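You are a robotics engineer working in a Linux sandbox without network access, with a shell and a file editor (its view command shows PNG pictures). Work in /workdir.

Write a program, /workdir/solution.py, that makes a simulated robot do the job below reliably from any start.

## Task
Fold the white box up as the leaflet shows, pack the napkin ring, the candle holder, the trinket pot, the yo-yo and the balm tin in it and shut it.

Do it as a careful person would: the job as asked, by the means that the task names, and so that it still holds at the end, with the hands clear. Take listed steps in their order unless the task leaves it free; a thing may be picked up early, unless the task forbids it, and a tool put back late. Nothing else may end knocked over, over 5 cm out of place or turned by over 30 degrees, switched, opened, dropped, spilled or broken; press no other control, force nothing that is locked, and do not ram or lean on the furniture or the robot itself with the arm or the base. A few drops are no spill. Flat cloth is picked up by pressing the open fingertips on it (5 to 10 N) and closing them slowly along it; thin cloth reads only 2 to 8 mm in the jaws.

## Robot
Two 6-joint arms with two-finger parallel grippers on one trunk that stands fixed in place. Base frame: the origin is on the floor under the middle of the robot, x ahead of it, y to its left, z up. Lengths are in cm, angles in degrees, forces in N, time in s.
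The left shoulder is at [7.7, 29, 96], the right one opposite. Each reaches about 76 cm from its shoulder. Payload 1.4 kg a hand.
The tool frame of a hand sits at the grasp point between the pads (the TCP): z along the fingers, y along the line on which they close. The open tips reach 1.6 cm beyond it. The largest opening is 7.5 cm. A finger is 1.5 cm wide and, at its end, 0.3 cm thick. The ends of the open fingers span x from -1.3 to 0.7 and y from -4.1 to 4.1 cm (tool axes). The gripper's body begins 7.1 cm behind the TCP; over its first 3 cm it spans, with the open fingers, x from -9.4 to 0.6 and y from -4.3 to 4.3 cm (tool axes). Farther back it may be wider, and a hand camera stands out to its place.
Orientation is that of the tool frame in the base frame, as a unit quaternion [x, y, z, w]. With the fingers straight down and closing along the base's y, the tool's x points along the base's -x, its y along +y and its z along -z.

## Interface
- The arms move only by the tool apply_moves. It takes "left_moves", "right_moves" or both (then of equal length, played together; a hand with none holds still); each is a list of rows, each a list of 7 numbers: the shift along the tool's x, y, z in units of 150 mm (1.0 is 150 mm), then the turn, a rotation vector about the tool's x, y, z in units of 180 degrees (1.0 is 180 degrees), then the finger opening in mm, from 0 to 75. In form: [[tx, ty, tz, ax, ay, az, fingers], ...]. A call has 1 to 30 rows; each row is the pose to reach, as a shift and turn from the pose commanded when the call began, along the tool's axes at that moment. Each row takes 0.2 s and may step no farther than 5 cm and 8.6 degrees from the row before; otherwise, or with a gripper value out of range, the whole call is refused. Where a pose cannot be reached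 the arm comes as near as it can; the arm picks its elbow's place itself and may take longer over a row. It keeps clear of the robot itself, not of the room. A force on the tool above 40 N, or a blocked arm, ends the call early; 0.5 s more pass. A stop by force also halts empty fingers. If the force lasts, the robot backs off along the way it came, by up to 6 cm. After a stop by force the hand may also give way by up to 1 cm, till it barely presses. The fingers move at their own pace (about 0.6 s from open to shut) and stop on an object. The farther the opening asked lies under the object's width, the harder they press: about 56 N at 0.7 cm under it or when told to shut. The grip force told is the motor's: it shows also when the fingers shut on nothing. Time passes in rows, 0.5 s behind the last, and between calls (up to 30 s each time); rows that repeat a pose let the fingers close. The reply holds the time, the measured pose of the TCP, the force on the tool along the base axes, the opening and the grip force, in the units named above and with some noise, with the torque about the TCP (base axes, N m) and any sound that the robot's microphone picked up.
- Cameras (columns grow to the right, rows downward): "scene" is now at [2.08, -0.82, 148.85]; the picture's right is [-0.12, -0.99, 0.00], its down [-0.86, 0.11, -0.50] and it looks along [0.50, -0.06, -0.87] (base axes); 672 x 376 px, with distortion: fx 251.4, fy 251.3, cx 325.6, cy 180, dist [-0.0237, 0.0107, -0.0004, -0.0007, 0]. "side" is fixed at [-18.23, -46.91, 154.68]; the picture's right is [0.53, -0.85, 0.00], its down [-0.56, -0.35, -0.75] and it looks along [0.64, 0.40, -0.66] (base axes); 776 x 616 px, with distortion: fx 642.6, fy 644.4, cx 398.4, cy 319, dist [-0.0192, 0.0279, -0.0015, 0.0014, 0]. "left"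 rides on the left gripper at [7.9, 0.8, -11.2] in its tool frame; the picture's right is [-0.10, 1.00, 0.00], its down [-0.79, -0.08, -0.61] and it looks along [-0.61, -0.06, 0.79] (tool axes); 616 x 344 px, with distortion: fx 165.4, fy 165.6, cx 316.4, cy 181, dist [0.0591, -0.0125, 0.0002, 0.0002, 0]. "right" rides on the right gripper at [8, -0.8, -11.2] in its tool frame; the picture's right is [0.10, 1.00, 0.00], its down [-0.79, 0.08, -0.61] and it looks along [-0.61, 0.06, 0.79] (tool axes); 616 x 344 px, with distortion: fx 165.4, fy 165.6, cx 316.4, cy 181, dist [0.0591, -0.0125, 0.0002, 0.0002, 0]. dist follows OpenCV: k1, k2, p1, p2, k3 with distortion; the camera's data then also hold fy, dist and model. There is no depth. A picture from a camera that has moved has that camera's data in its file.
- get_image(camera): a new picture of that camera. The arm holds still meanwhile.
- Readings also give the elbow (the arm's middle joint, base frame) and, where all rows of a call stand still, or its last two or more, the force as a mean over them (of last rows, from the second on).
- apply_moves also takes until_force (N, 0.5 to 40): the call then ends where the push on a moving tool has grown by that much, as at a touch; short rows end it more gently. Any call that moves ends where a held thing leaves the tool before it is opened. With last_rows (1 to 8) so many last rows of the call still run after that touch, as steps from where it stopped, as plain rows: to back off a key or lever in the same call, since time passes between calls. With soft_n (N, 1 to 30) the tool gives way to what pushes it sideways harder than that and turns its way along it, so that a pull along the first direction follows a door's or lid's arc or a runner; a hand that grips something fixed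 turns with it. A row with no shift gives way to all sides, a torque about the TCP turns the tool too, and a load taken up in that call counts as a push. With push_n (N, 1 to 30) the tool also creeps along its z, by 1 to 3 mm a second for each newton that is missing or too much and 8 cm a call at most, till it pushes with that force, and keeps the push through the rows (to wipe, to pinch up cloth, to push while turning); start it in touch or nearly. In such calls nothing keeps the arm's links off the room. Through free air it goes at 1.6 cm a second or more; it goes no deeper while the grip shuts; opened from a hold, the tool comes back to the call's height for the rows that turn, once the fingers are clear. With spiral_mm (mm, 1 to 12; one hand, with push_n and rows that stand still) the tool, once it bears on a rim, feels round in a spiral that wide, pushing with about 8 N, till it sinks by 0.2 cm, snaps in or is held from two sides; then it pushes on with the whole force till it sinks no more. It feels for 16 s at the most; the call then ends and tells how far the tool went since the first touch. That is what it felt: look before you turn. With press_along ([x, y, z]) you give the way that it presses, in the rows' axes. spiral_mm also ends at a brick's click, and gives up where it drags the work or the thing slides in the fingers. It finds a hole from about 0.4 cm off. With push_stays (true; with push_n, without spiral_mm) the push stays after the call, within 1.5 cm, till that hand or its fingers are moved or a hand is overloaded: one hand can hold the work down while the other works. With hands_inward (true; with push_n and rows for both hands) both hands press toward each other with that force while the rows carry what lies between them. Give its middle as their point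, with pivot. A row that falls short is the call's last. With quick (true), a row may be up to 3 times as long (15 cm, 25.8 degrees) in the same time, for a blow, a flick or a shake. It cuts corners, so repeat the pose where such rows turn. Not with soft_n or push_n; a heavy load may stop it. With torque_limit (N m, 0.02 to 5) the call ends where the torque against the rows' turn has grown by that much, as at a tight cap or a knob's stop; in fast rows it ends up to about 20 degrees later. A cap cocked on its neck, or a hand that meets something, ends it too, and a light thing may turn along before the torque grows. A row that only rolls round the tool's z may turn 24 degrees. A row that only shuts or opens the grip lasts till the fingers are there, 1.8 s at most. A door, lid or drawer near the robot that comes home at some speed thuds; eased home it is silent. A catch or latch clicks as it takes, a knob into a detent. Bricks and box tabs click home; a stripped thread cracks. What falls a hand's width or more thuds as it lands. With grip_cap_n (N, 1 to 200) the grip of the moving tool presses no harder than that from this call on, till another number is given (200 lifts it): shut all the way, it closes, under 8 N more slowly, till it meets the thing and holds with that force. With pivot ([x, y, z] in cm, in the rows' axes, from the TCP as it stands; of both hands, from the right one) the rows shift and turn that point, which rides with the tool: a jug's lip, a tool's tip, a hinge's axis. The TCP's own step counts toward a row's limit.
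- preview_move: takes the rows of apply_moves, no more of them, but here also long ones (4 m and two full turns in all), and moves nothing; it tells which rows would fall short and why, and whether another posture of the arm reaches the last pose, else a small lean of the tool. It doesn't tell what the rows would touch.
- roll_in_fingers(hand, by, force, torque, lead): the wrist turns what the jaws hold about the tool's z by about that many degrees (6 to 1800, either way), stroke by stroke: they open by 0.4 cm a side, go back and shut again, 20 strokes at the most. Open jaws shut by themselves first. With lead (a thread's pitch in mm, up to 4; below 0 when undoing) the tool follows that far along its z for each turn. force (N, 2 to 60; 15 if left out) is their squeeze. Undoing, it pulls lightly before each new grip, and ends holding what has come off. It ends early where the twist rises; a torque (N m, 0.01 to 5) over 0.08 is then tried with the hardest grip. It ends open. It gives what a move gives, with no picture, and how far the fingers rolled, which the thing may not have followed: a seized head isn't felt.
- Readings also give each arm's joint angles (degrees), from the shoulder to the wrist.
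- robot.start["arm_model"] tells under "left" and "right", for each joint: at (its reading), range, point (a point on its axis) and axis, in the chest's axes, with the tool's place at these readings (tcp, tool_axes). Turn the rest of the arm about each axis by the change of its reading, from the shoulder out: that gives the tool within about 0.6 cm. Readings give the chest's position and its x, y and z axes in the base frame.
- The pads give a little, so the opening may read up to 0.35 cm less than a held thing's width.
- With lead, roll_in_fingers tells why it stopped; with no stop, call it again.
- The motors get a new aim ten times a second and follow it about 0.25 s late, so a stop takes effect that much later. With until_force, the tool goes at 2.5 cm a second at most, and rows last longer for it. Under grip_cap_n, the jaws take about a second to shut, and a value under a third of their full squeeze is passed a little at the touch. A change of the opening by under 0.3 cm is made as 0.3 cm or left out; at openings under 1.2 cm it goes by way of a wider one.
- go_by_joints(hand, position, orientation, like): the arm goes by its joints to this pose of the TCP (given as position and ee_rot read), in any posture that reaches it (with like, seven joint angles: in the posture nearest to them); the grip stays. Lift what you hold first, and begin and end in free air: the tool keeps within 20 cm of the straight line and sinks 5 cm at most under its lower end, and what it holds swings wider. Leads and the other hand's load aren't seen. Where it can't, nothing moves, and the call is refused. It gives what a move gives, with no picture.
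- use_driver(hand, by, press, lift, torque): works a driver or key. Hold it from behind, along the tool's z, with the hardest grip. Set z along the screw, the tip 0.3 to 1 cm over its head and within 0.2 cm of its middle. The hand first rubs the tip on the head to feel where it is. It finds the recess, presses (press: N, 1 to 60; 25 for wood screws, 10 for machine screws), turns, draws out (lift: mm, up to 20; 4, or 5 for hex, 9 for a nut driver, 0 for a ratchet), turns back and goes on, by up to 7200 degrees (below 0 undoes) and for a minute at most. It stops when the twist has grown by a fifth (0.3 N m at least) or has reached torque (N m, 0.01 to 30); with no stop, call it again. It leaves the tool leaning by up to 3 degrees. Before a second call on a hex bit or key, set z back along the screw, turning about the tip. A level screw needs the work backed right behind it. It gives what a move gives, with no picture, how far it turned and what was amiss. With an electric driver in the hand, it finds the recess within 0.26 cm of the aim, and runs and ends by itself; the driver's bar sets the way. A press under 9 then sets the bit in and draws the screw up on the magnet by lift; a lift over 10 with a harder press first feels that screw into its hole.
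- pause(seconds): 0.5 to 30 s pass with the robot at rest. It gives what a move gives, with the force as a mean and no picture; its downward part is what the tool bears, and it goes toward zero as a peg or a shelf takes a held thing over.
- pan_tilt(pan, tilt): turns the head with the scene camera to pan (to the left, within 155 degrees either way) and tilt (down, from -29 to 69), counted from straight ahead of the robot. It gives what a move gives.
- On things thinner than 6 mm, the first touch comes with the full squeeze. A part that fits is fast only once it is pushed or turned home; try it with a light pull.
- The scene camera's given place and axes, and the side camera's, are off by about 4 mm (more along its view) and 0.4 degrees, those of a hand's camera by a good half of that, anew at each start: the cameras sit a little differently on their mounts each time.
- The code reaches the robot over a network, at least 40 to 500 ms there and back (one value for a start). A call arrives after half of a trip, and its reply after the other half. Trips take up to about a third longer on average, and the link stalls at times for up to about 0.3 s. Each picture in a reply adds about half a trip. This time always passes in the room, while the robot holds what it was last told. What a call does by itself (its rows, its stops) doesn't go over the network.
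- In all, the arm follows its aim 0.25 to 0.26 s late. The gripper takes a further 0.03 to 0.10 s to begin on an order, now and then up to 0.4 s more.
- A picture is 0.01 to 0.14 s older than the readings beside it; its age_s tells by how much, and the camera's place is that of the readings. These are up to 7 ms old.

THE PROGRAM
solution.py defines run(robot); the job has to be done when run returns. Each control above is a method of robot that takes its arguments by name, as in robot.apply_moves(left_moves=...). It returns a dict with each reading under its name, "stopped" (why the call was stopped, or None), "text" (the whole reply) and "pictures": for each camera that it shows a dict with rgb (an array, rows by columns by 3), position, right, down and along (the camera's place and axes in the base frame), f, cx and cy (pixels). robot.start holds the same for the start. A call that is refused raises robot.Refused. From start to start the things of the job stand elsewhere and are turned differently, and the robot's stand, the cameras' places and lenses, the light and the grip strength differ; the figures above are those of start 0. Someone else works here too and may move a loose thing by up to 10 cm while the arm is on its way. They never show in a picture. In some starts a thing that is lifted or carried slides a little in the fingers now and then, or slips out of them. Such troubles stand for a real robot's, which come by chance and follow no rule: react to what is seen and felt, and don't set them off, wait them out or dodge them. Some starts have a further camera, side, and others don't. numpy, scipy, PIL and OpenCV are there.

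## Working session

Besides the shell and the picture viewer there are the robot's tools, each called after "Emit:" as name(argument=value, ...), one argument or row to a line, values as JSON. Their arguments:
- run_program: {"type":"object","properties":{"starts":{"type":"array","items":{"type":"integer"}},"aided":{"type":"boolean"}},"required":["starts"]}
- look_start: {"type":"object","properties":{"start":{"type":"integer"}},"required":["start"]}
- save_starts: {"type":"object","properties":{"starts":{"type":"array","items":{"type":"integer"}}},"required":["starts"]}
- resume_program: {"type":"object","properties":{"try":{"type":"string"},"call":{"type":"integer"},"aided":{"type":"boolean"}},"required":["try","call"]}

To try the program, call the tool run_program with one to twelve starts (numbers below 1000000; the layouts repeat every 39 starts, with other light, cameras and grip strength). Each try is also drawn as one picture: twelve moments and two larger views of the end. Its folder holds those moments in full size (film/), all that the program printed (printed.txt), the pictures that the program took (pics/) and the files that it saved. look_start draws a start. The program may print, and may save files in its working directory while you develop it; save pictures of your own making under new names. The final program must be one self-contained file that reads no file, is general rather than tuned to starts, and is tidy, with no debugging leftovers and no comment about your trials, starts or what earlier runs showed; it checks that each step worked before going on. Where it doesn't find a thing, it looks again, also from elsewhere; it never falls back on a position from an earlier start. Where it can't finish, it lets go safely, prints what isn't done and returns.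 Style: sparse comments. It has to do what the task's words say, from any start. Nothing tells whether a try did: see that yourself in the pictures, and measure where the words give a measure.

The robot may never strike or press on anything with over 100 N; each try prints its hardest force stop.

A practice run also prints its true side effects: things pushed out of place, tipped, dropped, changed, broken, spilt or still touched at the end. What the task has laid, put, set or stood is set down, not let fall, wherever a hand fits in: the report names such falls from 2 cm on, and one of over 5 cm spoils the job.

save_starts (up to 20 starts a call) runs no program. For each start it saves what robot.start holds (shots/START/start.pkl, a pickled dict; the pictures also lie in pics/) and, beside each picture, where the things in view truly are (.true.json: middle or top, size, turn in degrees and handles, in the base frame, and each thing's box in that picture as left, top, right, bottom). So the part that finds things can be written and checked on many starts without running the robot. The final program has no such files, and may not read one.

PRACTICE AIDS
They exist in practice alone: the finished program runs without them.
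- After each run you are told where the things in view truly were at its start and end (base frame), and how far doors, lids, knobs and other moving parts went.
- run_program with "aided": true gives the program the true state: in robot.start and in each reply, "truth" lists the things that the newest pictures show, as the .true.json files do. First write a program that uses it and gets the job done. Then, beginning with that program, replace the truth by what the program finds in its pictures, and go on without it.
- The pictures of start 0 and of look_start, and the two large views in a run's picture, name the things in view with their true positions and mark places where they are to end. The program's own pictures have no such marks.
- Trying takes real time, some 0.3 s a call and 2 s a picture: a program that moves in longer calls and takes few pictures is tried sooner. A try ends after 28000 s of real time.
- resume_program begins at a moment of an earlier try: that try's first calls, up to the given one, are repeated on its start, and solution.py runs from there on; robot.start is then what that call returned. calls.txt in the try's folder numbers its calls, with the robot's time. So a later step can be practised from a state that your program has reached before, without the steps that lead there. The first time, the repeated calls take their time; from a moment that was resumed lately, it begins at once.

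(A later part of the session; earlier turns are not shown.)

```bash
cd /workdir && cat src/40_arm.py src/50_rig.py
```

```text
# ---------------------------------------------------------------- the arms

LAG = np.array([.05, .22, .22, .5, .4, .4])         # degrees that friction holds a joint back
STIFFNESS = np.array([350, 350, 350, 35, 20, 20.])  # N m per radian


class Arm:
    """Poses are those of the point midway between the fingertips, with the arm's errors taken out."""

    def __init__(self, rig, hand):
        self.rig, self.hand = rig, hand
        self.error = np.zeros(15)  # joint offsets, base shift, camera mount
        self.grip = min(75., 10 * self.width)
        self.contact = TIP
        self.restart()
        self.adrift = False

    def restart(self):
        self.q = self.sent = self.read()
        self.aim, self.row = self.pose(), np.r_[self.q, self.grip]
        self.lead, self.trim, self.force = np.zeros(6), np.zeros(6), np.zeros(3)

    @property
    def width(self):
        return self.rig.last[self.hand + '_width']

    def read(self):
        last = self.rig.last
        return ik(self.hand, np.array(last[self.hand + '_position']), Rot.from_quat(last[self.hand + '_ee_rot']).as_matrix())

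    def pose(self, q=None):
        p, R = fk(self.hand, (self.read() if q is None else q) + self.error[:6])
        return p + R @ TIP + self.error[6:9], R

    def joints(self, p, R):
        q = ik(self.hand, p - R @ TIP - self.error[6:9], R)
        return None if q is None else q - self.error[:6]

    def nearest_joints(self, p, R, guess):
        """Near the end of a joint's range the hand leans by a few degrees instead."""
        def misfit(q):
            tip, axes = self.pose(q)
            return np.r_[(tip - p) * 200, turn_of(axes @ R.T)]

        q = self.joints(p, R)
        if slack_in_joints(q) >= 0:
            return q
        best = least_squares(misfit, np.clip(guess, *LIMITS.T), bounds=LIMITS.T, ftol=1e-5)
        if np.linalg.norm(best.fun) > 9:
            raise Blocked(f'the {self.hand} arm cannot reach {np.round(p)}')
        return best.x

    def parts(self, q=None, width=None):
        q = self.read() if q is None else q
        return arm_parts(self.hand, q + self.error[:6], self.error[6:9], self.width if width is None else width)

    def wind_up(self, q, force):
        """How far the soft joints must be sent past q for the contact point to push with force."""
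        p, R, joints, axes = chain(self.hand, q)
        return np.degrees(np.sum(axes * np.cross(p + R @ self.contact - joints, force), 1) / 100 / STIFFNESS)

    def plan(self, *way, step=3., turn=7., hold=0, force=None, grip=None):
        """Rows through the poses (place, axes and perhaps a grip), ending with force and hold rows at rest."""
        stops, (p, R), grip = [], self.aim, self.grip if grip is None else grip
        for goal, axes, *new_grip in way:
            grip, swing = new_grip[0] if new_grip else grip, turn_of(R.T @ axes)
            n = math.ceil(max(1, np.linalg.norm(goal - p) / step, np.linalg.norm(swing) / turn))
            for t in np.arange(1, n + 1) / n:
                stops.append((self.nearest_joints(p + (goal - p) * t, R @ turned(swing * t), stops[-1][0] if stops else self.q), grip))
            p, R = goal, axes
        stops += [(stops[-1][0] if stops else self.q, grip)] * hold
        old, new, rows = self.force, self.force if force is None else np.array(force, float), []
        for k, (q, g) in enumerate(stops):
            self.lead, self.q = np.clip(self.lead + (q - self.q) * 3, -LAG, LAG), q
            push = old + (new - old) * min(1, (k + 1) / max(1, len(stops) - hold / 2))
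            rows.append(np.r_[np.clip(q + self.lead + self.trim + self.wind_up(q, push), *(LIMITS + [-.8, .8]).T), g, q])
        self.aim, self.force, self.grip = (p, R), new, grip
        return rows

    def move(self, *way, cap=None, push=None, **how):
        self.adrift |= push is not None
        self.rig.play({self: self.plan(*way, **how)}, cap, push)

    def to(self, p, **how):
        self.move((p, self.aim[1]), **how)

    def true_up(self):
        """Make up for what the arm trails its aim by in free air."""
        self.trim = self.trim + np.clip(self.q - self.read(), -3, 3) * np.repeat([.6, .3], 3)

    def press(self, force, hold=3):
        self.move(force=-Z * force, hold=hold)

    def go(self, p, R, **how):
        """By the joints where the straight way is out of their range."""
        try:
            rows = self.plan((p, R), **how)
        except Blocked:
            goal = self.joints(p, R)
            if slack_in_joints(goal) < 0:
                raise
            rows = self.plan(*(self.pose(q) for q in np.linspace(self.q, goal, 13)[1:]), **how)
        self.rig.play({self: rows})

    def swing(self, p, R, **how):
        """Through free air."""
        self.trim, self.contact = np.zeros(6), TIP
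        self.recover()
        self.go(p, R, **how)

    def recover(self):
        """After a stop the robot's own idea of the commanded pose is only roughly known: set it anew."""
        if self.adrift:
            p, R = fk(self.hand, self.sent)
            try:
                self.rig.call('go_by_joints', hand=self.hand, position=p.tolist(), orientation=Rot.from_matrix(R).as_quat().tolist(),
                              like=self.rig.last[self.hand + '_joint angles'])
            except self.rig.robot.Refused as why:
                log('refused', why)  #D
                return
            self.adrift = False


def row_between(hand, q0, q1):
    (p0, R0), (p1, R1) = fk(hand, q0), fk(hand, q1)
    return np.r_[(p1 - p0) @ R0 / 15, turn_of(R0.T @ R1) / 180]


class Rig:
    """The robot with both arms and its cameras, and what it knows of the box."""

    def __init__(self, robot):
        self.robot, self.last, self.heard = robot, robot.start, ''
        self.left, self.right = self.arms = Arm(self, 'left'), Arm(self, 'right')
        self.box = Box()
        self.head_error, self.sightings, self.box_places, self.views = np.zeros(6), [], [], []

    def call(self, name, **arguments):
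        self.last = getattr(self.robot, name)(**arguments)
        self.heard += str(self.last.get('heard') or '')

    def play(self, plans, cap=None, push=None):
        """Run both arms' rows together, in calls and steps that the robot accepts."""
        while any(plans.values()):
            count = max(map(len, plans.values()))
            plans = {arm: rows + (rows or [arm.row])[-1:] * (count - len(rows)) for arm, rows in plans.items()}
            chunk, done = {arm: [] for arm in plans}, []
            while len(done) < 30 and (not done or done[-1] < count):
                k = done[-1] if done else 0
                ends = {arm: (chunk[arm][-1][:6] if done else arm.sent, rows[k]) for arm, rows in plans.items()}
                strides = [abs(row_between(arm.hand, q, row[:6])) for arm, (q, row) in ends.items()]
                n = math.ceil(max(1, *(max(np.linalg.norm(s[:3]) * 15 / 4.6, np.linalg.norm(s[3:]) * 180 / 8.1) for s in strides)))
                for arm, (q, row) in ends.items():
                    chunk[arm].append(np.r_[q + (row[:6] - q) / n, row[6:]])
                done.append(k + (n == 1))
            moves = {arm.hand + '_moves': [[*row_between(arm.hand, arm.sent, row[:6]).tolist(), float(row[6])] for row in rows]
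                     for arm, rows in chunk.items()}
            DEV.chunk = {arm.hand: rows for arm, rows in chunk.items()}  #D
            self.call('apply_moves', **moves, **{key: n for key, n in (('grip_cap_n', cap), ('push_n', push)) if n})
            for arm, rows in chunk.items():
                arm.sent, arm.row = rows[-1][:6], rows[-1]
            why, cap = self.last['stopped'] or next((key for key in self.last if 'out of reach' in key), ''), None
            if why:
                log('  !!', why, *[v for k, v in self.last.items() if 'out of reach' in k])  #D
                for arm in self.arms:
                    arm.sent, arm.adrift = arm.read(), True
                if 'left the tool' not in why:
                    for arm in self.arms:
                        arm.restart()
                    raise Blocked(why)
                # card that springs out of the jaws ends a call as well; go on from that row
                k = done[min(len(done), max(2, int(why.split('row ')[1].split()[0]))) - 2]
                plans = {arm: plans.get(arm, [])[k:] or [arm.row] for arm in self.arms}
            else:
                plans = {arm: rows[done[-1]:] for arm, rows in plans.items()}

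    def camera_pose(self, camera, q, p, R, error):
        """Where a camera truly is that the robot believes to be at p, R."""
        if camera == 'scene':
            return p + error[:3], turned(error[3:]) @ R
        (p0, R0), (p1, R1) = fk(camera, q), fk(camera, q + error[:6])
        return p1 + error[6:9] + R1 @ ((p - p0) @ R0 + error[9:12]), R1 @ turned(error[12:]) @ R0.T @ R

    def view(self, camera):
        picture = self.robot.get_image(camera=camera)['pictures'][camera]
        arm = getattr(self, camera, None)
        u, _, v = np.linalg.svd(np.array([picture[k] for k in ('right', 'down', 'along')]).T)
        told = camera, arm and arm.read(), np.array(picture['position']), u @ v
        p, R = self.camera_pose(*told, arm.error if arm else self.head_error)
        parts = [PLATFORM] + [part for a in self.arms for k, part in enumerate(a.parts()) if a is not arm or k < 4]
        view = View(picture, p, R, (.07, .12) if arm else (.03, .02), parts)
        view.told = told
        DEV.keep(picture, view, parts)  #D
        return view

    def sight(self, view):
        """Note where this camera is as seen from the flat blank."""
        view, share, count, H = straighten(view, self.box)
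        log('  sight', view.told[0], round(share, 2), count, np.sqrt(np.diag(np.linalg.inv(H))[17:]))  #D
        if share < .85 or count < 70:
            return False
        spread = np.linalg.inv(H)[17:, 17:] + np.diag(np.repeat([.06, .12] if view.told[0] != 'scene' else [.01, .01], 3) ** 2)
        self.sightings.append((view.told, self.box.local(view.p), self.box.B.T @ view.R,
                               np.linalg.cholesky(np.linalg.inv(spread)).T, len(self.box_places) - 1))
        self.calibrate()
        return True

    def note_place(self, view):
        self.box_places.append(np.r_[self.box.c[:2], self.box.yaw])
        if not self.sight(view):
            self.box_places.pop()
            raise Failed('I cannot see the box well')

    def calibrate(self):
        """Find the errors of arms and cameras that explain all sightings of the blank."""
        def misfit(x):
            errors, rows = {'left': x[:15], 'right': x[15:30], 'scene': x[30:36]}, [x[:36] / usual]
            for told, p, R, weight, k in self.sightings:
                *centre, yaw = x[36 + 3 * k:39 + 3 * k]
                B, (p1, R1) = rot(Z, yaw), self.camera_pose(*told, errors[told[0]])
                rows.append(weight @ np.r_[B @ p + [*centre, TABLE] - p1, turn_of(B @ R @ R1.T)])
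            return np.concatenate(rows + [(x[36:] - start[36:]) / 20])

        usual = np.r_[np.tile(np.repeat([1.5, 3, .25, .2, .25], 3), 2), np.repeat([.5, .4], 3)]
        start = np.concatenate([self.left.error, self.right.error, self.head_error, *self.box_places])
        x = least_squares(misfit, start, x_scale='jac', ftol=1e-3).x
        x = least_squares(misfit, x, x_scale='jac', ftol=1e-3, loss='soft_l1', f_scale=2).x
        log('     misfit before', misfit(start)[36:][6 * len(self.sightings) - 6:][:6], 'rms', np.sqrt(np.mean(misfit(x)[36:] ** 2)).round(2))  #D
        self.left.error, self.right.error, self.head_error = x[:15], x[15:30], x[30:36]
        self.box_places = list(x[36:].reshape(-1, 3))
        self.box.c[:2], self.box.yaw = x[-3:-1], x[-1]
        for arm in self.arms:
            arm.aim = arm.pose(arm.q)

    def find_box(self, view, area, yaws):
        """Look for the box all over an area; true if one of the best places fits."""
        tries = []
        for yaw in yaws:
            box = copy.deepcopy(self.box)
            tries.append((search(view, box, area, [yaw]), box))
        fits = []
        for _, box in sorted(tries, key=lambda t: -t[0])[:6]:
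            share, count, _ = fit([copy.copy(view)], box, np.r_[2, 2, 5, self.crease_play()], [6, 5, 3, 2, 2])
            fits.append((share * min(1, count / 60), box))
        share, box = max(fits, key=lambda t: t[0])
        log('  find', round(share, 2), box.c, round(box.yaw, 1))  #D
        if share > .65:
            self.box.c, self.box.yaw = box.c, (box.yaw + 180) % 360 - 180
        return share > .65

    def crease_play(self):
        return [2. if abs(self.box.a[name]) > 3 else .2 for name in NAMES[1:]]

    def look(self, *cameras, loose=None):
        """Bring the box's place up to date, and measure the loose creases, each within its range."""
        loose = loose or {}
        views = [self.view(camera) for camera in cameras]
        for attempt in range(3):
            box, seen = copy.deepcopy(self.box), [copy.copy(view) for view in views]
            share, count, H = fit(seen, box, np.r_[1, 1, 2, self.crease_play()], [8, 5, 3, 2], ~moved_by(loose))
            if share > .6 and count > 30 and (np.diag(np.linalg.inv(H))[:3] < [.04, .04, .3]).all():
                break
            log('  poor look', cameras, round(share, 2), count, np.diag(np.linalg.inv(H))[:3])  #D
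            if 'scene' not in cameras:
                cameras, views = ('scene', *cameras), [self.view('scene')] + views
            elif not self.find_box(views[cameras.index('scene')], places(*self.box.c[:2], 13, 13, 1), self.box.yaw + np.arange(-42, 43, 6)):
                raise Failed('I cannot see the box')
        else:
            raise Failed('I cannot see the box')
        for k, (name, span) in enumerate(loose.items()):
            box.a[name], support = scan(seen, box, name, *span, moved_by([name]) & ~moved_by(list(loose)[k + 1:]))
            log(f'     scan {name} {box.a[name]:.0f} support {support:.0f}')  #D
        if loose:
            fit(seen, box, np.r_[.2, .2, .5, [2. if abs(box.a[name]) > 3 or name in loose else .2 for name in NAMES[1:]]], [2, 2])
        moved = np.linalg.norm(box.c - self.box.c) + abs(box.yaw - self.box.yaw) / 4
        self.box.c, self.box.yaw, self.views = box.c, box.yaw, seen
        self.box.a.update({name: box.a[name] for name in loose})
        DEV.looked(cameras, share, count, moved, loose)  #D
        return moved
```

```bash
cd /workdir && cat src/60_hands.py src/70_fold.py
```

```text
# ---------------------------------------------------------------- getting about

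NOTHING = np.zeros(3)
PUSH = 10
SQUARE = 1.  # the yaw to begin with: folding turns the blank back a little
OUTLOOKS = {'left': [((38, 6, 16), lean(0)), ((38, 14, 12), roll(-45)), ((38, 14, 10), lean(-85, 30)),
                     ((41, 12, 10), lean(0, 25)), ((34, 10, 10), lean(-72, 44)), ((44, 2, 8), lean(-90))],
            'right': [((36, -12, 14), lean(20, 40)), ((38, -16, 11), lean(88, 40)), ((39, -19, 12), roll(45)),
                      ((41, -9, 10), lean(70, 22))]}


class Hands(Rig):
    """Moves that every step needs."""

    def above(self, arm, p, R, height):
        """A pose over p, drawn back along the fingers or to the shoulder where reach or room run out."""
        def merit(top):
            q = arm.joints(top, R)
            slack = slack_in_joints(q)
            return min(1, slack / 10, self.room.gap(arm.parts(q)) / 2 if self.room and slack > 0 else 1)

        def best(way, backs):
            return max((p + (Z - way * [back, back, 0]) * (TABLE + height - p[2]) for back in backs), key=merit)

        top = best(R[:, 2], (0, .4, .8, 1.3))
        return top if merit(top) > 0 else best(unit(p - [6, 30 * SIDE[arm.hand], p[2]]), (.4, -.4, .8, -.8, 1.3)), R

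    def rise(self, arm, height=9.):
        if arm.force.any():
            arm.move(force=NOTHING, hold=1)
        if arm.aim[0][2] < TABLE + height - .1:
            arm.go(*self.above(arm, *arm.aim, height), step=2.5)

    def hover(self, arm, p, R, grip=None, height=9.):
        self.rise(arm, min(height, 9))
        arm.swing(*self.above(arm, p, R, height), grip=grip, hold=2)

    def park(self, *arms):
        for arm in arms:
            p = np.array([27, 46 * SIDE[arm.hand], 98.])
            if np.linalg.norm(arm.aim[0] - p) > 3:
                self.rise(arm, 11)
                arm.swing(p, lean(20 * SIDE[arm.hand], 10), step=4)

    def clearance(self, arm, p, R, width, things=(), box=None):
        """The least gap that a hand in this pose leaves, or less than zero if the arm can't take it."""
        q = arm.joints(p, R)
        if slack_in_joints(q) < 3:
            return -9.
        parts = arm.parts(q, width)
        P = np.concatenate(parts[:6])
        gaps = [self.room.gap(parts) - 1, (box or self.box).distance(P, standing=True).min() - .5]
        for name in things:
            offset = P - self.things[name]
            gaps.append(np.maximum(np.hypot(*offset.T[:2]) - THINGS[name][0], offset[:, 2] - THINGS[name][1]).min())
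        return min(gaps)

    def withdraw(self):
        """Let go and draw both hands back, whatever they were at."""
        for arm in self.arms:
            arm.trim, arm.contact = np.zeros(6), TIP
            with contextlib.suppress(Blocked):
                arm.move(force=NOTHING, grip=75, hold=6, cap=200)
        for arm in (self.right, self.left, self.right):
            with contextlib.suppress(Blocked):
                if arm.aim[0][2] < TABLE + 11:
                    arm.to(arm.aim[0] - arm.aim[1][:, 2] * 2 + Z, step=1)
                self.park(arm)
        self.park(*self.arms)

    def learn_arm(self, arm, count):
        """Look at the flat blank from several sides, to learn how far the arm is from where it reads."""
        DEV.step('learn ' + arm.hand)  #D
        good = 0
        for (x, y, z), R in OUTLOOKS[arm.hand]:
            p = np.array([x, np.clip(self.box.c[1] + y, -12, 36 if arm is self.left else 10), TABLE + z])
            if good < count and self.clearance(arm, p, R, 7.5) > 0:
                arm.swing(p, R, grip=75, hold=2)
                view, box = self.view(arm.hand), copy.copy(self.box)
                self.check_box('scene')
                self.box.c, self.box.yaw = box.c, box.yaw
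                good += self.sight(view)
        self.park(arm)
        if good < min(count, 3):
            raise Failed(f'the {arm.hand} camera does not find the box')

    def check_box(self, *cameras, loose=None):
        self.loose = loose or self.loose
        if self.look(*cameras, loose=loose) > 2:
            raise Moved('the box has moved')

    def route(self, x, y):
        """How to slide the box to x, y: where to turn it square and about which corner of the front wall,
        where and how the left hand takes it, and its poses on the way."""
        box, best = self.box, (-99,)
        turn = SQUARE - box.yaw if abs(SQUARE - box.yaw) > 2.5 else 0
        for aside, sx in itertools.product(sorted(range(-14, 15, 2), key=lambda a: abs(a + turn / 4)) if turn else [0], (1, -1)):
            pivot, end = np.array([sx * 6.5, -12.2, 0]), box.put(x + aside, y, box.yaw + turn)
            arc = [box.put(*(end.at(*pivot) - rot(Z, yaw) @ pivot)[:2], yaw) for yaw in box.yaw + np.linspace(0, turn, 4)]
            way = [box.put(*(box.c + (arc[0].c - box.c) * t)[:2], box.yaw) for t in (.33, .67)] + arc
            way += [box.put(x + aside * t, y, end.yaw) for t in (.5, 0)]
            room = min(self.room.to_leaflet(b.corners()) for b in way) - .5
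            if turn:
                room = min(room, self.room.inland[self.room.cell(end.at(*pivot))] - 2,
                           *(self.clearance(self.right, end.at(*pivot), lean(70, 35), 0, box=b) for b in arc[::3]))
            for at, azimuth in itertools.product(((0, 17), (4, 17), (-4, 17), (0, 11), (5, 11)), (0, -45, 45, -90, 90)):
                gap = min(room, *(self.room.inland[self.room.cell(b.at(*at))] - 1 for b in way))
                for b, z in ((box, 8), (box, CARD), *((b, CARD) for b in way[::-1])):
                    if gap > best[0]:
                        gap = min(gap, self.clearance(self.left, b.at(*at, z), lean(azimuth), 0, box=b))
                if gap > best[0]:
                    best = gap, arc[0].c, pivot if turn else None, at, lean(azimuth), way
                if gap > .5:
                    return best[1:]
        if best[0] < -.4:
            raise Failed('there is no way to slide the box')
        return best[1:]

    def drag(self, x, y):
        """Slide the box to x, y by a fingertip on the lid, and turn it square about one on the front wall."""
        DEV.step(f'drag {x:.1f} {y:.1f}')  #D
        turning_place, pivot, at, R, _ = self.route(x, y)
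        self.park(self.right)
        if pivot is not None:
            self.slide(at, R, turning_place, 1.5)
            self.steady(self.right, *pivot[:2], 70 - self.box.yaw, 35, force=9)
            self.slide(at, R, None, .6)
            self.park(self.right)
        self.slide(at, R, np.array([x, y, TABLE]), .6)
        self.lift_off(self.left)

    def lift_off(self, arm):
        if arm.force.any():
            arm.move((arm.pose()[0] + Z * 3, arm.aim[1]), force=NOTHING, step=1)
        self.rise(arm, 8)

    def slide(self, at, R, goal, near):
        """In short strokes, as the fingertip slips at times. With no goal the box turns square about the right hand."""
        arm, box = self.left, self.box
        for _ in range(16):
            tip = arm.pose()[0] if arm.force.any() else box.at(*at)
            pivot, turn = self.right.pose()[0] * [1, 1, 0], np.clip(SQUARE - box.yaw, -11, 11) * (goal is None)
            shift = NOTHING if goal is None else (goal - box.c) * min(1, 6 / (np.linalg.norm(goal - box.c) + .01))
            stroke = pivot + rot(Z, turn) @ (tip - pivot) + shift - tip
            if np.linalg.norm(stroke) < near:
                return
            if arm.force.any() and np.linalg.norm(box.local(tip)[:2] - at) < 3:
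                self.stroke(tip, stroke)
                box.c, box.yaw = pivot + rot(Z, turn * .9) @ (box.c - pivot) + shift, box.yaw + turn * .9
                self.look('scene', 'left')
                DEV.say('after', arms=[arm])  #D
            else:
                self.lift_off(arm)
                self.hover(arm, box.at(*at), R, grip=0, height=8)
                self.check_box('left')
                self.land(arm, box.at(*at, CARD), R, force=10)
        raise Failed('the box does not follow the finger')

    def stroke(self, tip, way):
        """The arm is soft, so it is told the friction that it has to overcome."""
        arm, flat = self.left, np.array([1, 1, 0])
        goal = (tip + way + unit(way) * .3) * flat + Z * arm.aim[0][2]
        arm.to(goal, step=.7, force=unit(way) * 4 - Z * 10, push=PUSH, hold=2)
        for _ in range(3):
            DEV.say(f'stroke {way[:2]}', arms=[arm])  #D
            miss = (goal - arm.pose()[0]) * flat
            if np.linalg.norm(miss) < .3 or np.linalg.norm(way) > 5:
                break
            arm.to(arm.aim[0] + miss * min(1, 1.2 / np.linalg.norm(miss)), step=.5, push=PUSH, hold=2)
        arm.to(arm.pose()[0] * flat + Z * goal[2], force=-Z * 10, push=PUSH, hold=1)

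    def tow(self, x, y):
        """Take the box by its locked front wall and slide it to x, y."""
        arm, box, R = self.right, self.box, roll(0, 25)
        DEV.step(f'tow {x:.1f} {y:.1f}', 'front', 'rim', 'inner', 'front ear L', 'front ear R')  #D
        self.park(self.left)
        self.hover(arm, *box.pose(-2.3, -7.55, 3.6, R), grip=35, height=10)
        self.check_box('right')
        arm.move(box.pose(-2.3, -7.55, 6.5, R), step=2, hold=2, cap=200)
        arm.true_up()
        arm.move(box.pose(-2.3, -7.55, 3.6, R), step=1, hold=1)
        arm.move(grip=7, hold=6)
        DEV.say('pinched', 'front', 'rim', 'inner', arms=[arm])  #D
        for _ in range(3):
            self.look('scene')
            if np.linalg.norm([x, y, TABLE] - box.c) < .5 and abs(box.yaw) < 1.2:
                break
            turn, (p, axes) = rot(Z, -box.yaw), arm.aim
            arm.move((turn @ (p - box.c) + [x, y, TABLE], turn @ axes), step=1, turn=2, hold=2)
            box.c, box.yaw = np.array([x, y, TABLE]), 0.
            DEV.say('towed', 'front', 'rim', 'inner', arms=[arm])  #D
        arm.move(grip=35, hold=4)
        self.rise(arm)

    def land(self, arm, p, R, force):
        arm.move((p + Z * .9, R), step=2, hold=1, cap=200)
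        arm.to(p, step=.4)
        arm.press(force)

    def steady(self, arm, x, y, azimuth, tilt, force=25, z=CARD):
        """Hold the box down with shut fingertips."""
        pose = x, y, z + .7 * cos_sin(tilt)[1], lean(azimuth, tilt)
        if arm.force.any() and np.linalg.norm(arm.aim[0] - self.box.at(*pose[:3])) < 1.5:
            return
        DEV.step(f'steady {arm.hand} {x} {y}')  #D
        self.hover(arm, *self.box.pose(*pose), grip=0)
        self.check_box(arm.hand)
        self.land(arm, *self.box.pose(*pose), force=force)
        DEV.say('holds', arms=[arm])  #D


# ---------------------------------------------------------------- folding

# name: a point on the crease, the panel's length, how far out a finger pushes it, its stiffness
HINGES = {'side L': ((-7.65, 0), 5.12, 4.1, .5), 'side R': ((7.65, 0), 5.12, 4.1, .5), 'inner': ((0, -13.69), 5.06, 4.1, .5),
          'wing L': ((-7.2, 20.5), 4.3, 3.2, .42), 'wing R': ((7.2, 20.5), 4.3, 3.2, .42), 'flap': ((0, 27.8), 4.25, 3.2, .42)}
EAR_AZIMUTHS = {'back ear L': (-71, -82), 'back ear R': (-75, -88), 'front ear L': (90, 90), 'front ear R': (72, 86)}


def crease_moment(stiffness, angle):
    return stiffness * (.43 * angle + 5.7)


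def ears_of(name):
    return [child for child in PANELS if PANELS[child][0] == name]


class Folder(Hands):
    """The folds. Card keeps a little over half of the angle it was bent to, so each is bent far over."""

    def outward(self, name):
        return self.box.B @ np.cross(Z, PANELS[name][2])

    def pry(self, name):
        """Pinch a flat panel between its edge and a fingertip planted behind its crease, and roll it up."""
        arm, box, (at, length, *_) = self.left, self.box, HINGES[name]
        DEV.step('pry ' + name, name, *ears_of(name))  #D

        def pose(angle, width, up=0.):
            out = self.outward(name)
            A = rot(np.cross(out, Z), angle)
            return box.at(*at, CARD + up) - out * .15 + A @ out * width / 2, A @ box.B @ lean(-90 if at[0] else 0)

        def plant(width):
            arm.contact = TIP - Y * np.sign(at[0] or at[1]) * width / 2

        wide = length + 1.05
        self.hover(arm, *pose(-3.5, wide), grip=10 * wide, height=7.5)
        for _ in range(6):
            self.check_box('left', loose={name: (-4, 70)})
            if box.a[name] > 16:
                return
            arm.move(pose(-3.5, wide, 1), grip=10 * wide, step=2, hold=2, cap=12)
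            arm.true_up()
            arm.move(pose(-3.5, wide), step=.4)
            plant(wide)
            arm.press(26)
            arm.move(pose(-3.5, length + .15), grip=0, hold=8)
            DEV.say('shut', name, arms=[arm])  #D
            width = arm.width
            plant(width)
            for angle in (15, 30, 44):
                arm.move(pose(angle, width), turn=2.5, hold=1)
                DEV.say(angle, name, arms=[arm])  #D
                if arm.width < length - 1.2:
                    break
            arm.move(grip=75, force=NOTHING, hold=3)
            arm.trim, arm.contact = np.zeros(6), TIP
            arm.move(pose(angle * .7, 7.5, 2.5), pose(-3.5, 7.5, 7.2), hold=1)
        raise Failed(f'the {name} does not come up')

    def sweep(self, name, peak):
        """Push a raised panel over to peak with shut fingertips, while the other hand holds the box."""
        arm, box, (at, length, _, stiffness) = self.left, self.box, HINGES[name]
        DEV.step('sweep ' + name, name, *ears_of(name))  #D

        def tip(angle):
            c, s = cos_sin(angle)
            if angle <= 90:
                return crease + out * (length * c + .45) + Z * (length * (s - 1) + r)
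            v = r - .3 * min(1, (angle - 90) / 20)
            return crease + out * (v * c + .45 * s) + Z * (v * s - .45 * c)

        def hand(angle):
            if name == 'flap':
                return box.B @ roll(-18, 20)
            return rot(np.cross(Z, out), np.interp(angle, [25, 40, 70], [3, 10, 18])) @ box.B @ lean(-90, 31)

        def reached():
            p = arm.pose()[0] - crease - .02 * arm.force
            x, z = p @ out, p[2]
            by_edge = np.arccos(np.clip((x - .45) / length, -1, 1))
            return np.degrees(max(by_edge, (np.arctan2(z, x) + 1) % (2 * np.pi) - 1 + np.arcsin(.45 / max(1, np.hypot(x, z)))))

        def push(angle):
            c, s = cos_sin(angle)
            lever = np.interp(angle, [75, 95], [length * (s + .15 * c), r])
            size = extra + max(np.interp(angle - start, [0, 25], [4, 8]), 2.5 + crease_moment(stiffness, angle) / lever)
            return size * (-out if angle < 90 else Z * c - out * s)

        def aim():
            return (self.outward(name), box.at(at[0], at[1] + 2 * ('wing' in name), CARD / 2), box.a[name],
                    max(HINGES[name][2], length * (1 - cos_sin(box.a[name])[1]) + .4))

        out, crease, start, r = aim()
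        self.hover(arm, tip(start) + out * 1.4, hand(start), grip=0)
        self.check_box('left', loose={name: (4, 110), **{ear: (-60, 10) for ear in ears_of(name) if box.a[ear]}})
        out, crease, start, r = aim()
        arm.move((tip(start) + out * 1.4 + Z * .8, hand(start)), step=2, hold=2, cap=200)
        arm.true_up()
        arm.to(tip(start) + out * 1.4, step=.6, hold=1)
        up, extra, angle, now = np.clip(arm.aim[0][2] - arm.pose()[0][2], -.5, .5) * .7, 0, start, start
        arm.to(tip(start) + Z * up, step=.5, force=-out * 2)
        for _ in range(30):
            angle = min(max(angle + 13, now + 5), max(angle + 4, now + 25), peak)
            arm.move((tip(angle) + Z * up, hand(angle)), step=.35, turn=3, force=push(angle), hold=1)
            now = reached()
            DEV.say(f'{angle:.0f} est {now:.0f} f {np.linalg.norm(arm.force):.1f}', name, arms=[arm])  #D
            if now > peak - 3 or np.linalg.norm(arm.force) > 28:
                break
            if angle < 105:
                up = np.clip(up - .5 * (arm.pose()[0] - tip(angle))[2], -.8, .8)
            if angle - now > 12 or angle == peak:
                extra += 1.5 if angle < 140 else 4
            if now - angle > 8:
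                extra = max(-3, extra - 1.5)
        rest = min(95, peak * .55)
        arm.move(*((tip(a), hand(a)) for a in np.arange(angle - 8, rest, -8)), (tip(rest) + out * .6 + Z * 4, hand(rest)), force=NOTHING)
        box.a.update({name: .57 * (now - 10), **{ear: -40 for ear in ears_of(name)}})
        self.hover(arm, crease + out * 3 + box.B @ Y * 8 * (name != 'flap'), hand(25), grip=75, height=11)
        self.look('left', loose={name: (0, 110), **{ear: (-60, 10) for ear in ears_of(name)}})

    def fold_ear(self, arm, name, gap):
        """One finger swings an ear in past the side wall, then the jaws squeeze the two together."""
        box, sx, sy = self.box, 1 if name.endswith('R') else -1, 1 if name.startswith('back') else -1
        DEV.step('ear ' + name, name, PANELS[name][0])  #D

        def hand(angle):
            return box.B @ lean(np.interp(angle, [60, 150], EAR_AZIMUTHS[name]), 44)

        def pose(angle, aside=0., up=0.):
            c, s = cos_sin(angle)
            x, y = 7.65 - 4.4 * s + c * np.interp(angle, [90, 120], [1, .2]) + aside, 7.57 + 4.4 * c + .7 * s
            width, R = np.clip(9.6 - x, 0, 7.5), hand(angle)
            z = np.interp(angle, [30, 115, 140], [1.35, 3.3, 3.5]) + up
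            return box.at(sx * x, sy * y, z) + R[:, 1] * np.sign(R[0, 1]) * sx * width / 2, R, width * 10

        def pinch(width, outer=8.1, z=3.3):
            return box.at(sx * (outer - width / 2), sy * 3.77, z), hand(160), width * 10

        self.hover(arm, box.at(sx * 9, sy * 11, 1), hand(0), grip=0)
        self.check_box(arm.hand, loose={name: (-60, 110)})
        angle = box.a[name] - 22
        arm.move(pose(angle, 1.3, 5.5), pose(angle, 1.3), pose(angle), step=2, hold=1, cap=200)
        for end in (40, 100, 140):
            if end > angle:
                c, s = cos_sin(end)
                arm.move(*map(pose, np.linspace(angle, end, int((end - angle) / 8) + 2)[1:]),
                         force=-box.B @ [sx * c, sy * s, 0] * (1 + end / 70), hold=1)
                angle = end
                DEV.say(end, name, PANELS[name][0], arms=[arm])  #D
        arm.move(*map(pinch, (4, 3.3, 2.7, 2.1, gap)), force=NOTHING, hold=3)
        DEV.say('pinch', name, PANELS[name][0], arms=[arm])  #D
        arm.move(*(pinch(*v) for v in ((2.5, 7.8), (3.5, 7.6), (4.5, 7.5), (5.5, 7.5, 3.8), (6, 7.5, 4.5), (6, 7.5, 5.5), (6, 7.5, 7.5))))
        box.a[name] = 88
        self.hover(arm, box.at(sx * 4, sy * 8, 1), hand(0), grip=75, height=11)
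        self.look(arm.hand, loose={name: (-60, 110)})

    def roll_front(self):
        """Scoop up the front wall and roll its inner half down over the ears; the jaws end up pinching both."""
        arm, box, x = self.right, self.box, -2.3
        DEV.step('front', 'front', 'rim', 'inner', 'front ear L', 'front ear R')  #D

        def pose(front, over, r, swing, width):
            R = box.B @ roll(swing, 40)
            p = box.on('inner', x, -13.69 - r, -.2, front=front, rim=over / 2, inner=over / 2)
            return p - R[:, 1] * (width / 2 + .25 * np.clip((110 - over) / 40, 0, 1)), R, width * 10

        stages = np.array([(0, 20, 4.2, 30, 0), (20, 35, 3.8, 30, 0), (50, 45, 3.4, 32, 2), (80, 50, 3.2, 35, 5),
                           (90, 85, 3.4, 35, 6.2), (90, 110, 3.6, 25, 5.2), (90, 135, 3.6, 12, 3.7)])
        self.hover(arm, *box.pose(x, -20.5, 0, roll(30, 40)), grip=0)
        self.check_box('right')
        arm.move(box.pose(x, -20.5, 1.6, roll(30, 40)), step=2, hold=2, cap=200)
        arm.true_up()
        arm.move(box.pose(x, -20.5, .9, roll(30, 40)), box.pose(x, -18.2, .9, roll(30, 40)), step=.7)
        for a, b in zip(stages, stages[1:]):
            arm.move(*(pose(*v) for v in np.linspace(a, b, 6)[1:]), hold=2, cap=12)
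            DEV.say(b, 'front', 'rim', 'inner', arms=[arm])  #D
        arm.move((*box.pose(x, -6.6, 2.8, roll(5, 40)), 37), (*box.pose(x, -7.1, 2.7, roll(2, 40)), 0),
                 box.pose(x, -7.6, 2.6, roll(0, 40)), step=.2, hold=6)
        DEV.say('shut', 'front', 'rim', 'inner', arms=[arm])  #D
        box.a.update(front=90, rim=69, inner=111)

    def seat_tabs(self):
        """Press on the front wall's top while the jaws ease and squeeze it, till the tabs click home."""
        left, right, box, x, R = self.left, self.right, self.box, -2.3, rot(Y, 4) @ lean(-90, 4)
        DEV.step('seat', 'front', 'rim', 'inner', 'front ear L', 'front ear R')  #D
        self.heard = ''
        right.to(box.at(x, -7.4, 2.5), grip=14, hold=5, cap=200)
        left.move(force=NOTHING, hold=1)
        left.move(*((box.at(*p), left.aim[1]) for p in ((1.2, 5.3, 5), (4, 7.5, 8.5), (7, 5, 9.5))),
                  box.pose(7, 4, 9.5, R), box.pose(5.6, -7.35, 7.2, R), hold=2)
        left.true_up()
        left.to(box.at(5.6, -7.35, 5.6), step=.3)
        left.press(26, hold=4)
        DEV.say('press', 'front', 'rim', 'inner')  #D
        for k in range(6):
            if self.heard.count('click') >= 2:
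                break
            left.press(3, hold=2)
            right.to(box.at(x, -7.6, 2.2), grip=8.5, hold=6)
            DEV.say('close', 'front', 'rim', 'inner')  #D
            left.press(30, hold=4)
            DEV.say('press', 'front', 'rim', 'inner')  #D
            right.move(grip=12.5, hold=6)
            DEV.say('ease', 'front', 'rim', 'inner')  #D
        left.move(force=NOTHING, hold=1)
        left.move(box.pose(5.6, -7.35, 7.5, R), box.pose(7, 4, 11, R))
        if 'click' not in self.heard:
            raise Failed('the tabs did not click')
        self.locked = True
        box.a.update({name: 90 for name in ('front', 'rim', 'inner', 'side L', 'side R', 'front ear L', 'front ear R')})
        right.move(grip=35, hold=4)
        DEV.say('open', 'front', 'rim', 'inner')  #D
        self.rise(right, 10)
```

```bash
cd /workdir && cat src/74_pack.py src/77_close.py
```

```text
# ---------------------------------------------------------------- packing

# the four corners of the box and its middle, with the tilt at which the tapered fingers clear the walls there
BERTHS = [(1, 1, 33), (-1, 1, 33), (1, -1, 21), (-1, -1, 21), (0, 0, 27)]
TILTS = {name: tilt for name, (_, _, tilt) in zip(THINGS, BERTHS)}


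def bearing(arm, p):
    return np.degrees(np.arctan2(p[1] - 30 * SIDE[arm.hand], p[0] - 6))


class Packer(Folder):
    def locate(self, names):
        """Find things from the head, and from the right hand where that fails."""
        self.park(*self.arms)
        feet = self.room.feet[self.box.distance(self.room.feet) > 1.5]
        for outlook in (None, ((34, -12, 20), lean(20, 0)), ((40, 2, 20), lean(30, 20)), ((50, -14, 18), lean(15, 30))):
            if names and outlook:
                self.right.swing(np.add(outlook[0], Z * TABLE), outlook[1], grip=75, hold=2)
            if names:
                view = self.view('right' if outlook else 'scene')
                names = [name for name in names if not self.see(view, name, feet)]
        if names:
            raise Failed('I cannot find the ' + ' and the '.join(names))

    def see(self, view, name, feet):
        foot, score = spot(view, name, feet)
        if score > .42:
            self.things[name] = foot = pinpoint(view, name, foot)
        DEV.thing(name, foot, score, view.told[0])  #D
        return score > .42

    def look_inside(self, name):
        """Note where in the box a thing lies, if it does."""
        self.hover(self.right, *self.box.pose(0, 0, 0, lean(90, 29)), grip=75, height=11)
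        self.look('right')
        feet = self.box.c + cuboid(np.arange(-5.4, 5.5, .3), np.arange(-5.4, 5.5, .3), [CARD]) @ self.box.B.T
        for other in (name, *self.packed):
            foot, score = spot(self.views[-1], other, feet)
            if score > .3:
                self.packed[other] = self.box.local(foot)
            DEV.thing(other, foot, score, 'inside')  #D
        return name in self.packed

    def grip_pose(self, name, foot, azimuth, tilt):
        return foot + Z * (THINGS[name][1] - 1), lean(azimuth, tilt)

    def best_grip(self, name, foot, arms, tilts, turns=range(-135, 136, 15)):
        """The easiest way for the open fingers to stand around a thing at foot: arm, azimuth and tilt."""
        others, width = [n for n in self.things if n != name], min(7.5, 2 * THINGS[name][0] + 1.5)
        ways = [(abs(tilt - 25) / 12 + abs(turn) / 60 + 2 * (arm is self.left), arm, bearing(arm, foot) + turn, tilt)
                for arm in arms for tilt in tilts for turn in turns]
        best = .15, None
        for _, arm, azimuth, tilt in sorted(ways, key=lambda way: way[0]):
            p, R = self.grip_pose(name, foot, azimuth, tilt)
            gap = self.clearance(arm, p, R, width, others)
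            if gap > best[0] and self.clearance(arm, *self.above(arm, p, R, 9), 7.5) > .3:
                best = gap, (arm, azimuth, tilt)
                if gap > .7:
                    break
        return best[1]

    def holds(self, arm, name):
        return abs(arm.width - 2 * THINGS[name][0] + .1) < .5

    def pick(self, name, arm, azimuth, tilt):
        DEV.step(f'pick {name} {arm.hand} {azimuth:.0f} {tilt}')  #D
        was, width = self.things.pop(name), min(75, 20 * THINGS[name][0] + 15)
        self.hover(arm, *self.grip_pose(name, was, azimuth, tilt), grip=75)
        near = was + cuboid(np.arange(-13, 13, .4), np.arange(-13, 13, .4), [0.])
        if not self.see(self.view(arm.hand), name, near[self.box.distance(near) > 1.5]):
            raise Moved(f'the {name} is not where it was')
        if np.linalg.norm(self.things[name] - was) > 1.8:
            raise Moved(f'the {name} has moved')
        p, R = self.grip_pose(name, self.things.pop(name), azimuth, tilt)
        arm.move((p + Z * 2.3, R), grip=width, step=2, hold=2, cap=15)
        arm.true_up()
        arm.to(p, step=.8, hold=1)
        arm.move(grip=0, hold=7)
        DEV.say('gripped', arms=[arm])  #D
        if not self.holds(arm, name):
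            raise Moved(f'the {name} is not in the fingers')
        self.carried = arm, p, R

    def carry(self, arm, name, foot, azimuth, tilt):
        """Bring the held thing to foot, low but for where walls are in the way; set it down and open the jaws a little."""
        p, R = self.grip_pose(name, foot, azimuth, tilt)
        low = TABLE + THINGS[name][1] - 1
        start, held = self.above(arm, *arm.aim, low - TABLE + 3.2)
        shares = np.linspace(0, 1, 41)
        line = start + (p - start) * [1, 1, 0] * shares[:, None]
        walled = np.flatnonzero(self.box.distance(line, standing=True) < 6.5)
        k = max(0, walled[0] - 1) if len(walled) else 20
        half, over = held @ turned(turn_of(held.T @ R) * shares[k]), self.above(arm, p, R, low - TABLE + (6.6 if len(walled) else 3.2))
        for way in ([(start, held), (line[k], half)], [(np.r_[line[k, :2], over[0][2]], half), over], [(p + Z * 1.1, R)]):
            arm.move(*way, step=2, turn=5, hold=2)
            DEV.say('carry', arms=[arm])  #D
            if not self.holds(arm, name):
                self.carried = None
                raise Moved(f'the {name} has slipped out')
            arm.true_up()
        self.carried = None
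        arm.to(p, step=.4, hold=2)
        DEV.thing(name, foot, 0, 'down')  #D
        arm.move(grip=20 * THINGS[name][0] + 5, hold=4)

    def shift(self, name, fits):
        """Move a thing to the nearest bare place that fits and where the right hand can take it again."""
        way = self.best_grip(name, self.things[name], self.arms, (22, 10, 0, 32, 40, 47, -15, -30))
        if way is None:
            raise Failed(f'I cannot reach the {name}')
        arm, _, tilt = way
        feet = self.room.feet[(self.room.inland[self.room.cell(self.room.feet)] > 4) & (self.room.feet[:, 0] > 28)][::3]
        apart = np.min([np.linalg.norm(feet - p, axis=1) for n, p in self.things.items() if n != name] + [np.full(len(feet), 9)], 0)
        cost = np.linalg.norm(feet - self.things[name], axis=1) + 5 * (9 - apart)
        good = (apart > 6) & fits(feet) & (np.linalg.norm(feet[:, :2] - [6, -30], axis=1) < 54)
        for foot in feet[good][np.argsort(cost[good])][:120:3]:
            down = self.best_grip(name, foot, [arm], [tilt], range(-90, 91, 30))
            if down and self.best_grip(name, foot, [self.right], [TILTS[name]], range(-90, 91, 30)):
                break
        else:
            raise Failed(f'there is no room for the {name}')
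        self.park(*(other for other in self.arms if other is not arm))
        self.pick(name, *way)
        DEV.step(f'shift {name} to {foot[:2]}')  #D
        self.carry(arm, name, foot, down[1], tilt)
        self.things[name] = foot
        arm.move(grip=min(75, 20 * THINGS[name][0] + 15), hold=1)
        self.rise(arm)

    def berth(self, radius):
        """The first free place in the box, or else the top of what lies there: where to set a thing down, side and tilt."""
        options = []
        for sx, sy, tilt in BERTHS:
            at = np.array([(4.8 - radius) * sx, {-1: radius - 6.3, 0: .6, 1: 7 - radius}[sy], CARD])
            overlap = max((THINGS[n][0] + radius - np.linalg.norm(p - at) for n, p in self.packed.items()), default=0)
            options.append((at, sx, tilt, 0) if overlap < .6 else (at + Z * 2.2, 0, tilt, 9 - overlap))
        return min(options, key=lambda option: option[3])[:3]

    def pack(self, name):
        """The fingers don't fit into a corner, so a thing is set down short of it and pushed there."""
        arm, box, radius = self.right, self.box, THINGS[name][0]
        at, sx, tilt = self.berth(radius)
        if not self.best_grip(name, self.things[name], [arm], [tilt]):
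            self.shift(name, lambda feet: box.distance(feet) > 8)
        way = self.best_grip(name, self.things[name], [arm], [tilt, TILTS[name]])
        if way is None:
            raise Failed(f'I cannot reach the {name}')
        self.pick(name, *way)
        DEV.step('pack ' + name)  #D
        self.carry(arm, name, box.at(*at), box.yaw + 90, way[2])
        if sx:
            R = box.B @ rot(Y, -19 * sx) @ lean(90, way[2])
            p = box.at(sx * (6.4 - 2 * radius), at[1], 1.2) - R[:, 1] * sx * (radius + .25)
            arm.move((p, R), step=.3, turn=3, hold=2)
            arm.move((p - box.B @ X * .25 * sx + Z * .3, R), self.above(arm, p - box.B @ X * sx * 2, R, 7), step=1)
        if not self.look_inside(name):
            raise Moved(f'the {name} is not in the box')


# ---------------------------------------------------------------- shutting

class Closer(Packer):
    def behind_lid(self, back, lid, r=4.8):
        return self.box.on('lid', 0, 13.02 + r, -.2, back=back, lid=lid)

    def lift_lid(self):
        """Lift back wall and lid by the flap, so that a finger fits under them."""
        arm, box = self.left, self.box
        DEV.step('lift', 'flap', 'lid', 'back')  #D

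        def pinch(share, out=2.4):
            back, lid, flap = 42 * share, 28 * share, box.a['flap'] - 8 * share
            return box.on('flap', 0, 27.8 + out, back=back, lid=lid, flap=flap), box.B @ roll(back + lid + flap - 90, 25)

        self.hover(arm, *pinch(0, 8), grip=25)
        self.check_box('left', loose={'flap': (20, 100)})
        arm.move(pinch(0, 8), pinch(0, 5.5), hold=2, cap=10)
        arm.true_up()
        arm.move(pinch(0), step=.8)
        arm.move(grip=0, hold=6)
        DEV.say('pinched', 'flap', arms=[arm])  #D
        if not .1 < arm.width < 1:
            raise Failed('the flap is not in the fingers')
        arm.move(*map(pinch, np.linspace(.1, 1, 10)), step=1.2, turn=4, hold=2)
        DEV.say('lifted', 'back', 'lid', 'flap', arms=[arm])  #D
        arm.move(*map(pinch, np.linspace(.9, .5, 5)), step=1.5, turn=5)
        arm.move(grip=30, hold=3)
        arm.move(pinch(.47, 7))
        box.a.update(back=16, lid=2)

    def raise_lid(self):
        """Stand the back wall up once, so that it stays half way, and remain behind the lid."""
        arm, box = self.left, self.box
        DEV.step('raise', 'flap', 'lid', 'back', 'wing L', 'wing R')  #D
        arm.trim = np.zeros(6)
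        arm.move(box.pose(0, 35, 12, roll(-30)), box.pose(0, 33, 3, roll(-55)), grip=0, cap=200)
        arm.move(box.pose(0, 25, 2, roll(-57)), box.pose(0, 23, 6, roll(-64)), box.pose(0, 21, 9, roll(-68)), step=1.2)
        arm.move(box.pose(0, 15, 12, roll(-68)), box.pose(0, 11, 10.5, roll(-65)), step=1.2, hold=1, force=box.B @ [0, -3, 0])
        arm.move((self.behind_lid(66, 29, 4.5), box.B @ roll(-62)), (self.behind_lid(80, 32, 4.5), box.B @ roll(-60)),
                 step=.6, hold=2, force=box.B @ [0, -5, -1])
        DEV.say('up', 'back', 'lid')  #D
        arm.move((self.behind_lid(50, 18, 4.5), box.B @ roll(-65)), step=1, hold=1, force=NOTHING)
        box.a.update(back=57, lid=3)

    def straddle(self, slope):
        """One fingertip on the back wall and one on the lid, which rises by slope."""
        top, low = self.behind_lid(90, 90 - slope), self.box.at(0, 8.1, 4.2)
        _, y, z = (top - low) @ self.box.B
        return (top + low) / 2, self.box.B @ roll(np.degrees(np.arctan2(-z, -y))), 10 * math.hypot(y, z)

    def bring_lid_over(self):
        """The right fingers keep the box from sliding while the left ones tip the lid over it."""
        left, right, box = self.left, self.right, self.box
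        DEV.step('over', 'flap', 'lid', 'back', 'front', 'wing L', 'wing R')  #D

        def pose(back, lid, swing, width):
            R = box.B @ roll(-swing)
            return self.behind_lid(back, lid) + R[:, 1] * width / 2, R, width * 10

        self.rise(right)
        right.move(box.pose(0, -13, 10, roll(40)), box.pose(0, -10.5, 4.2, roll(55)), step=2, hold=2)
        right.true_up()
        right.to(box.at(0, -8.3, 4.2), step=.6, hold=1)
        left.move(*(pose(50, 14, 65, width) for width in (1.5, 3, 4.5, 6)), step=.5, hold=1)
        for stage, down in (((85, 25, 60, 6.6), 1), ((90, 42, 56, 6.6), 2), ((90, 55, 47, 6), 3)):
            self.play({left: left.plan(pose(*stage), step=.6, turn=3, hold=2, force=box.B @ [0, -3, -down]),
                       right: right.plan(hold=2, force=box.B @ [0, 3, 0])})
            DEV.say(stage, 'back', 'lid')  #D
        left.move(self.straddle(31), step=.5, turn=3, hold=2, force=box.B @ [0, -4, -3])
        box.a.update(back=90, lid=61)
        self.play({left: left.plan(hold=2, force=box.B @ [0, -1, -3]),
                   right: right.plan(box.pose(0, -13, 6, roll(55)), box.pose(0, -14, 14, roll(55)), hold=2, force=NOTHING)})
        self.look('scene', 'right', loose={'lid': (20, 86), 'flap': (30, 90)})

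    def tuck(self):
        """The right jaws bend the flap under and take the lid down, the left ones push back and finish."""
        left, right, box = self.left, self.right, self.box
        DEV.step('tuck', 'flap', 'lid', 'back', 'front', 'wing L', 'wing R')  #D
        slope, rest, R = 90 - box.a['lid'], box.a['flap'], box.B @ roll(55)

        def at_flap(slope, flap, off=.15):
            return box.on('flap', 0, 30.3, -off, back=90, lid=90 - slope, flap=flap) + R[:, 1] * 1.5, R

        def push(slope, flap, left_slope):
            size = min(.5 * (flap - rest), crease_moment(.5, flap)) / 2.5
            c, s = cos_sin(slope)
            self.play({left: left.plan(self.straddle(left_slope), step=.3, turn=2, hold=3, force=box.B @ [0, -size * c, -3]),
                       right: right.plan(at_flap(slope, flap), step=.3, hold=3, force=box.B @ [0, c, -.7 * s] * size)})
            DEV.say(f'e{slope:.0f} f{flap:.0f}', 'back', 'lid', 'flap')  #D

        if not 20 < slope < 42:
            raise Failed('the lid does not come over')
        right.move(at_flap(slope, rest, 1.2), grip=30, hold=2)
        right.true_up()
        right.contact = TIP - Y * 1.5
        for flap in (rest, 75, 95, 112):
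            push(slope, max(flap, rest), 31)
        for slope, flap in ((22, 110), (17, 107), (14, 104), (12, 102)):
            push(slope, flap, slope + 3)
        self.play({left: left.plan(hold=4, force=box.B @ [0, -2, -6]),
                   right: right.plan((at_flap(12, 90, 1.5)[0] + Z * .3, R), step=.3, hold=2, force=NOTHING)})
        DEV.say('let go', 'back', 'lid', 'flap')  #D
        right.move(box.pose(0, -11, 11, roll(45)), grip=0)
        left.move(self.straddle(3), step=.3, turn=2, hold=3, force=box.B @ [0, -2, -7])
        DEV.say('down', 'back', 'lid', 'flap')  #D
        box.a.update(lid=88, flap=90)

    def press_shut(self):
        left, right, box = self.left, self.right, self.box
        DEV.step('press', 'flap', 'lid', 'back', 'front', 'rim', 'inner', 'wing L', 'wing R')  #D
        right.contact = TIP
        right.move(box.pose(0, -5.3, 10, roll(30)), hold=2)
        right.true_up()
        right.to(box.at(0, -5.3, 5.3), step=.5, hold=3)
        DEV.say('pressed', 'back', 'lid', 'flap')  #D
        left.move(force=NOTHING, hold=1)
        left.move((left.aim[0] + box.B @ [0, 2, 3], left.aim[1]), box.pose(0, 18, 14, roll(-20)))
        right.to(box.at(0, -5.3, 9), step=.5)
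        box.a.update(back=89, lid=91, flap=89)
```

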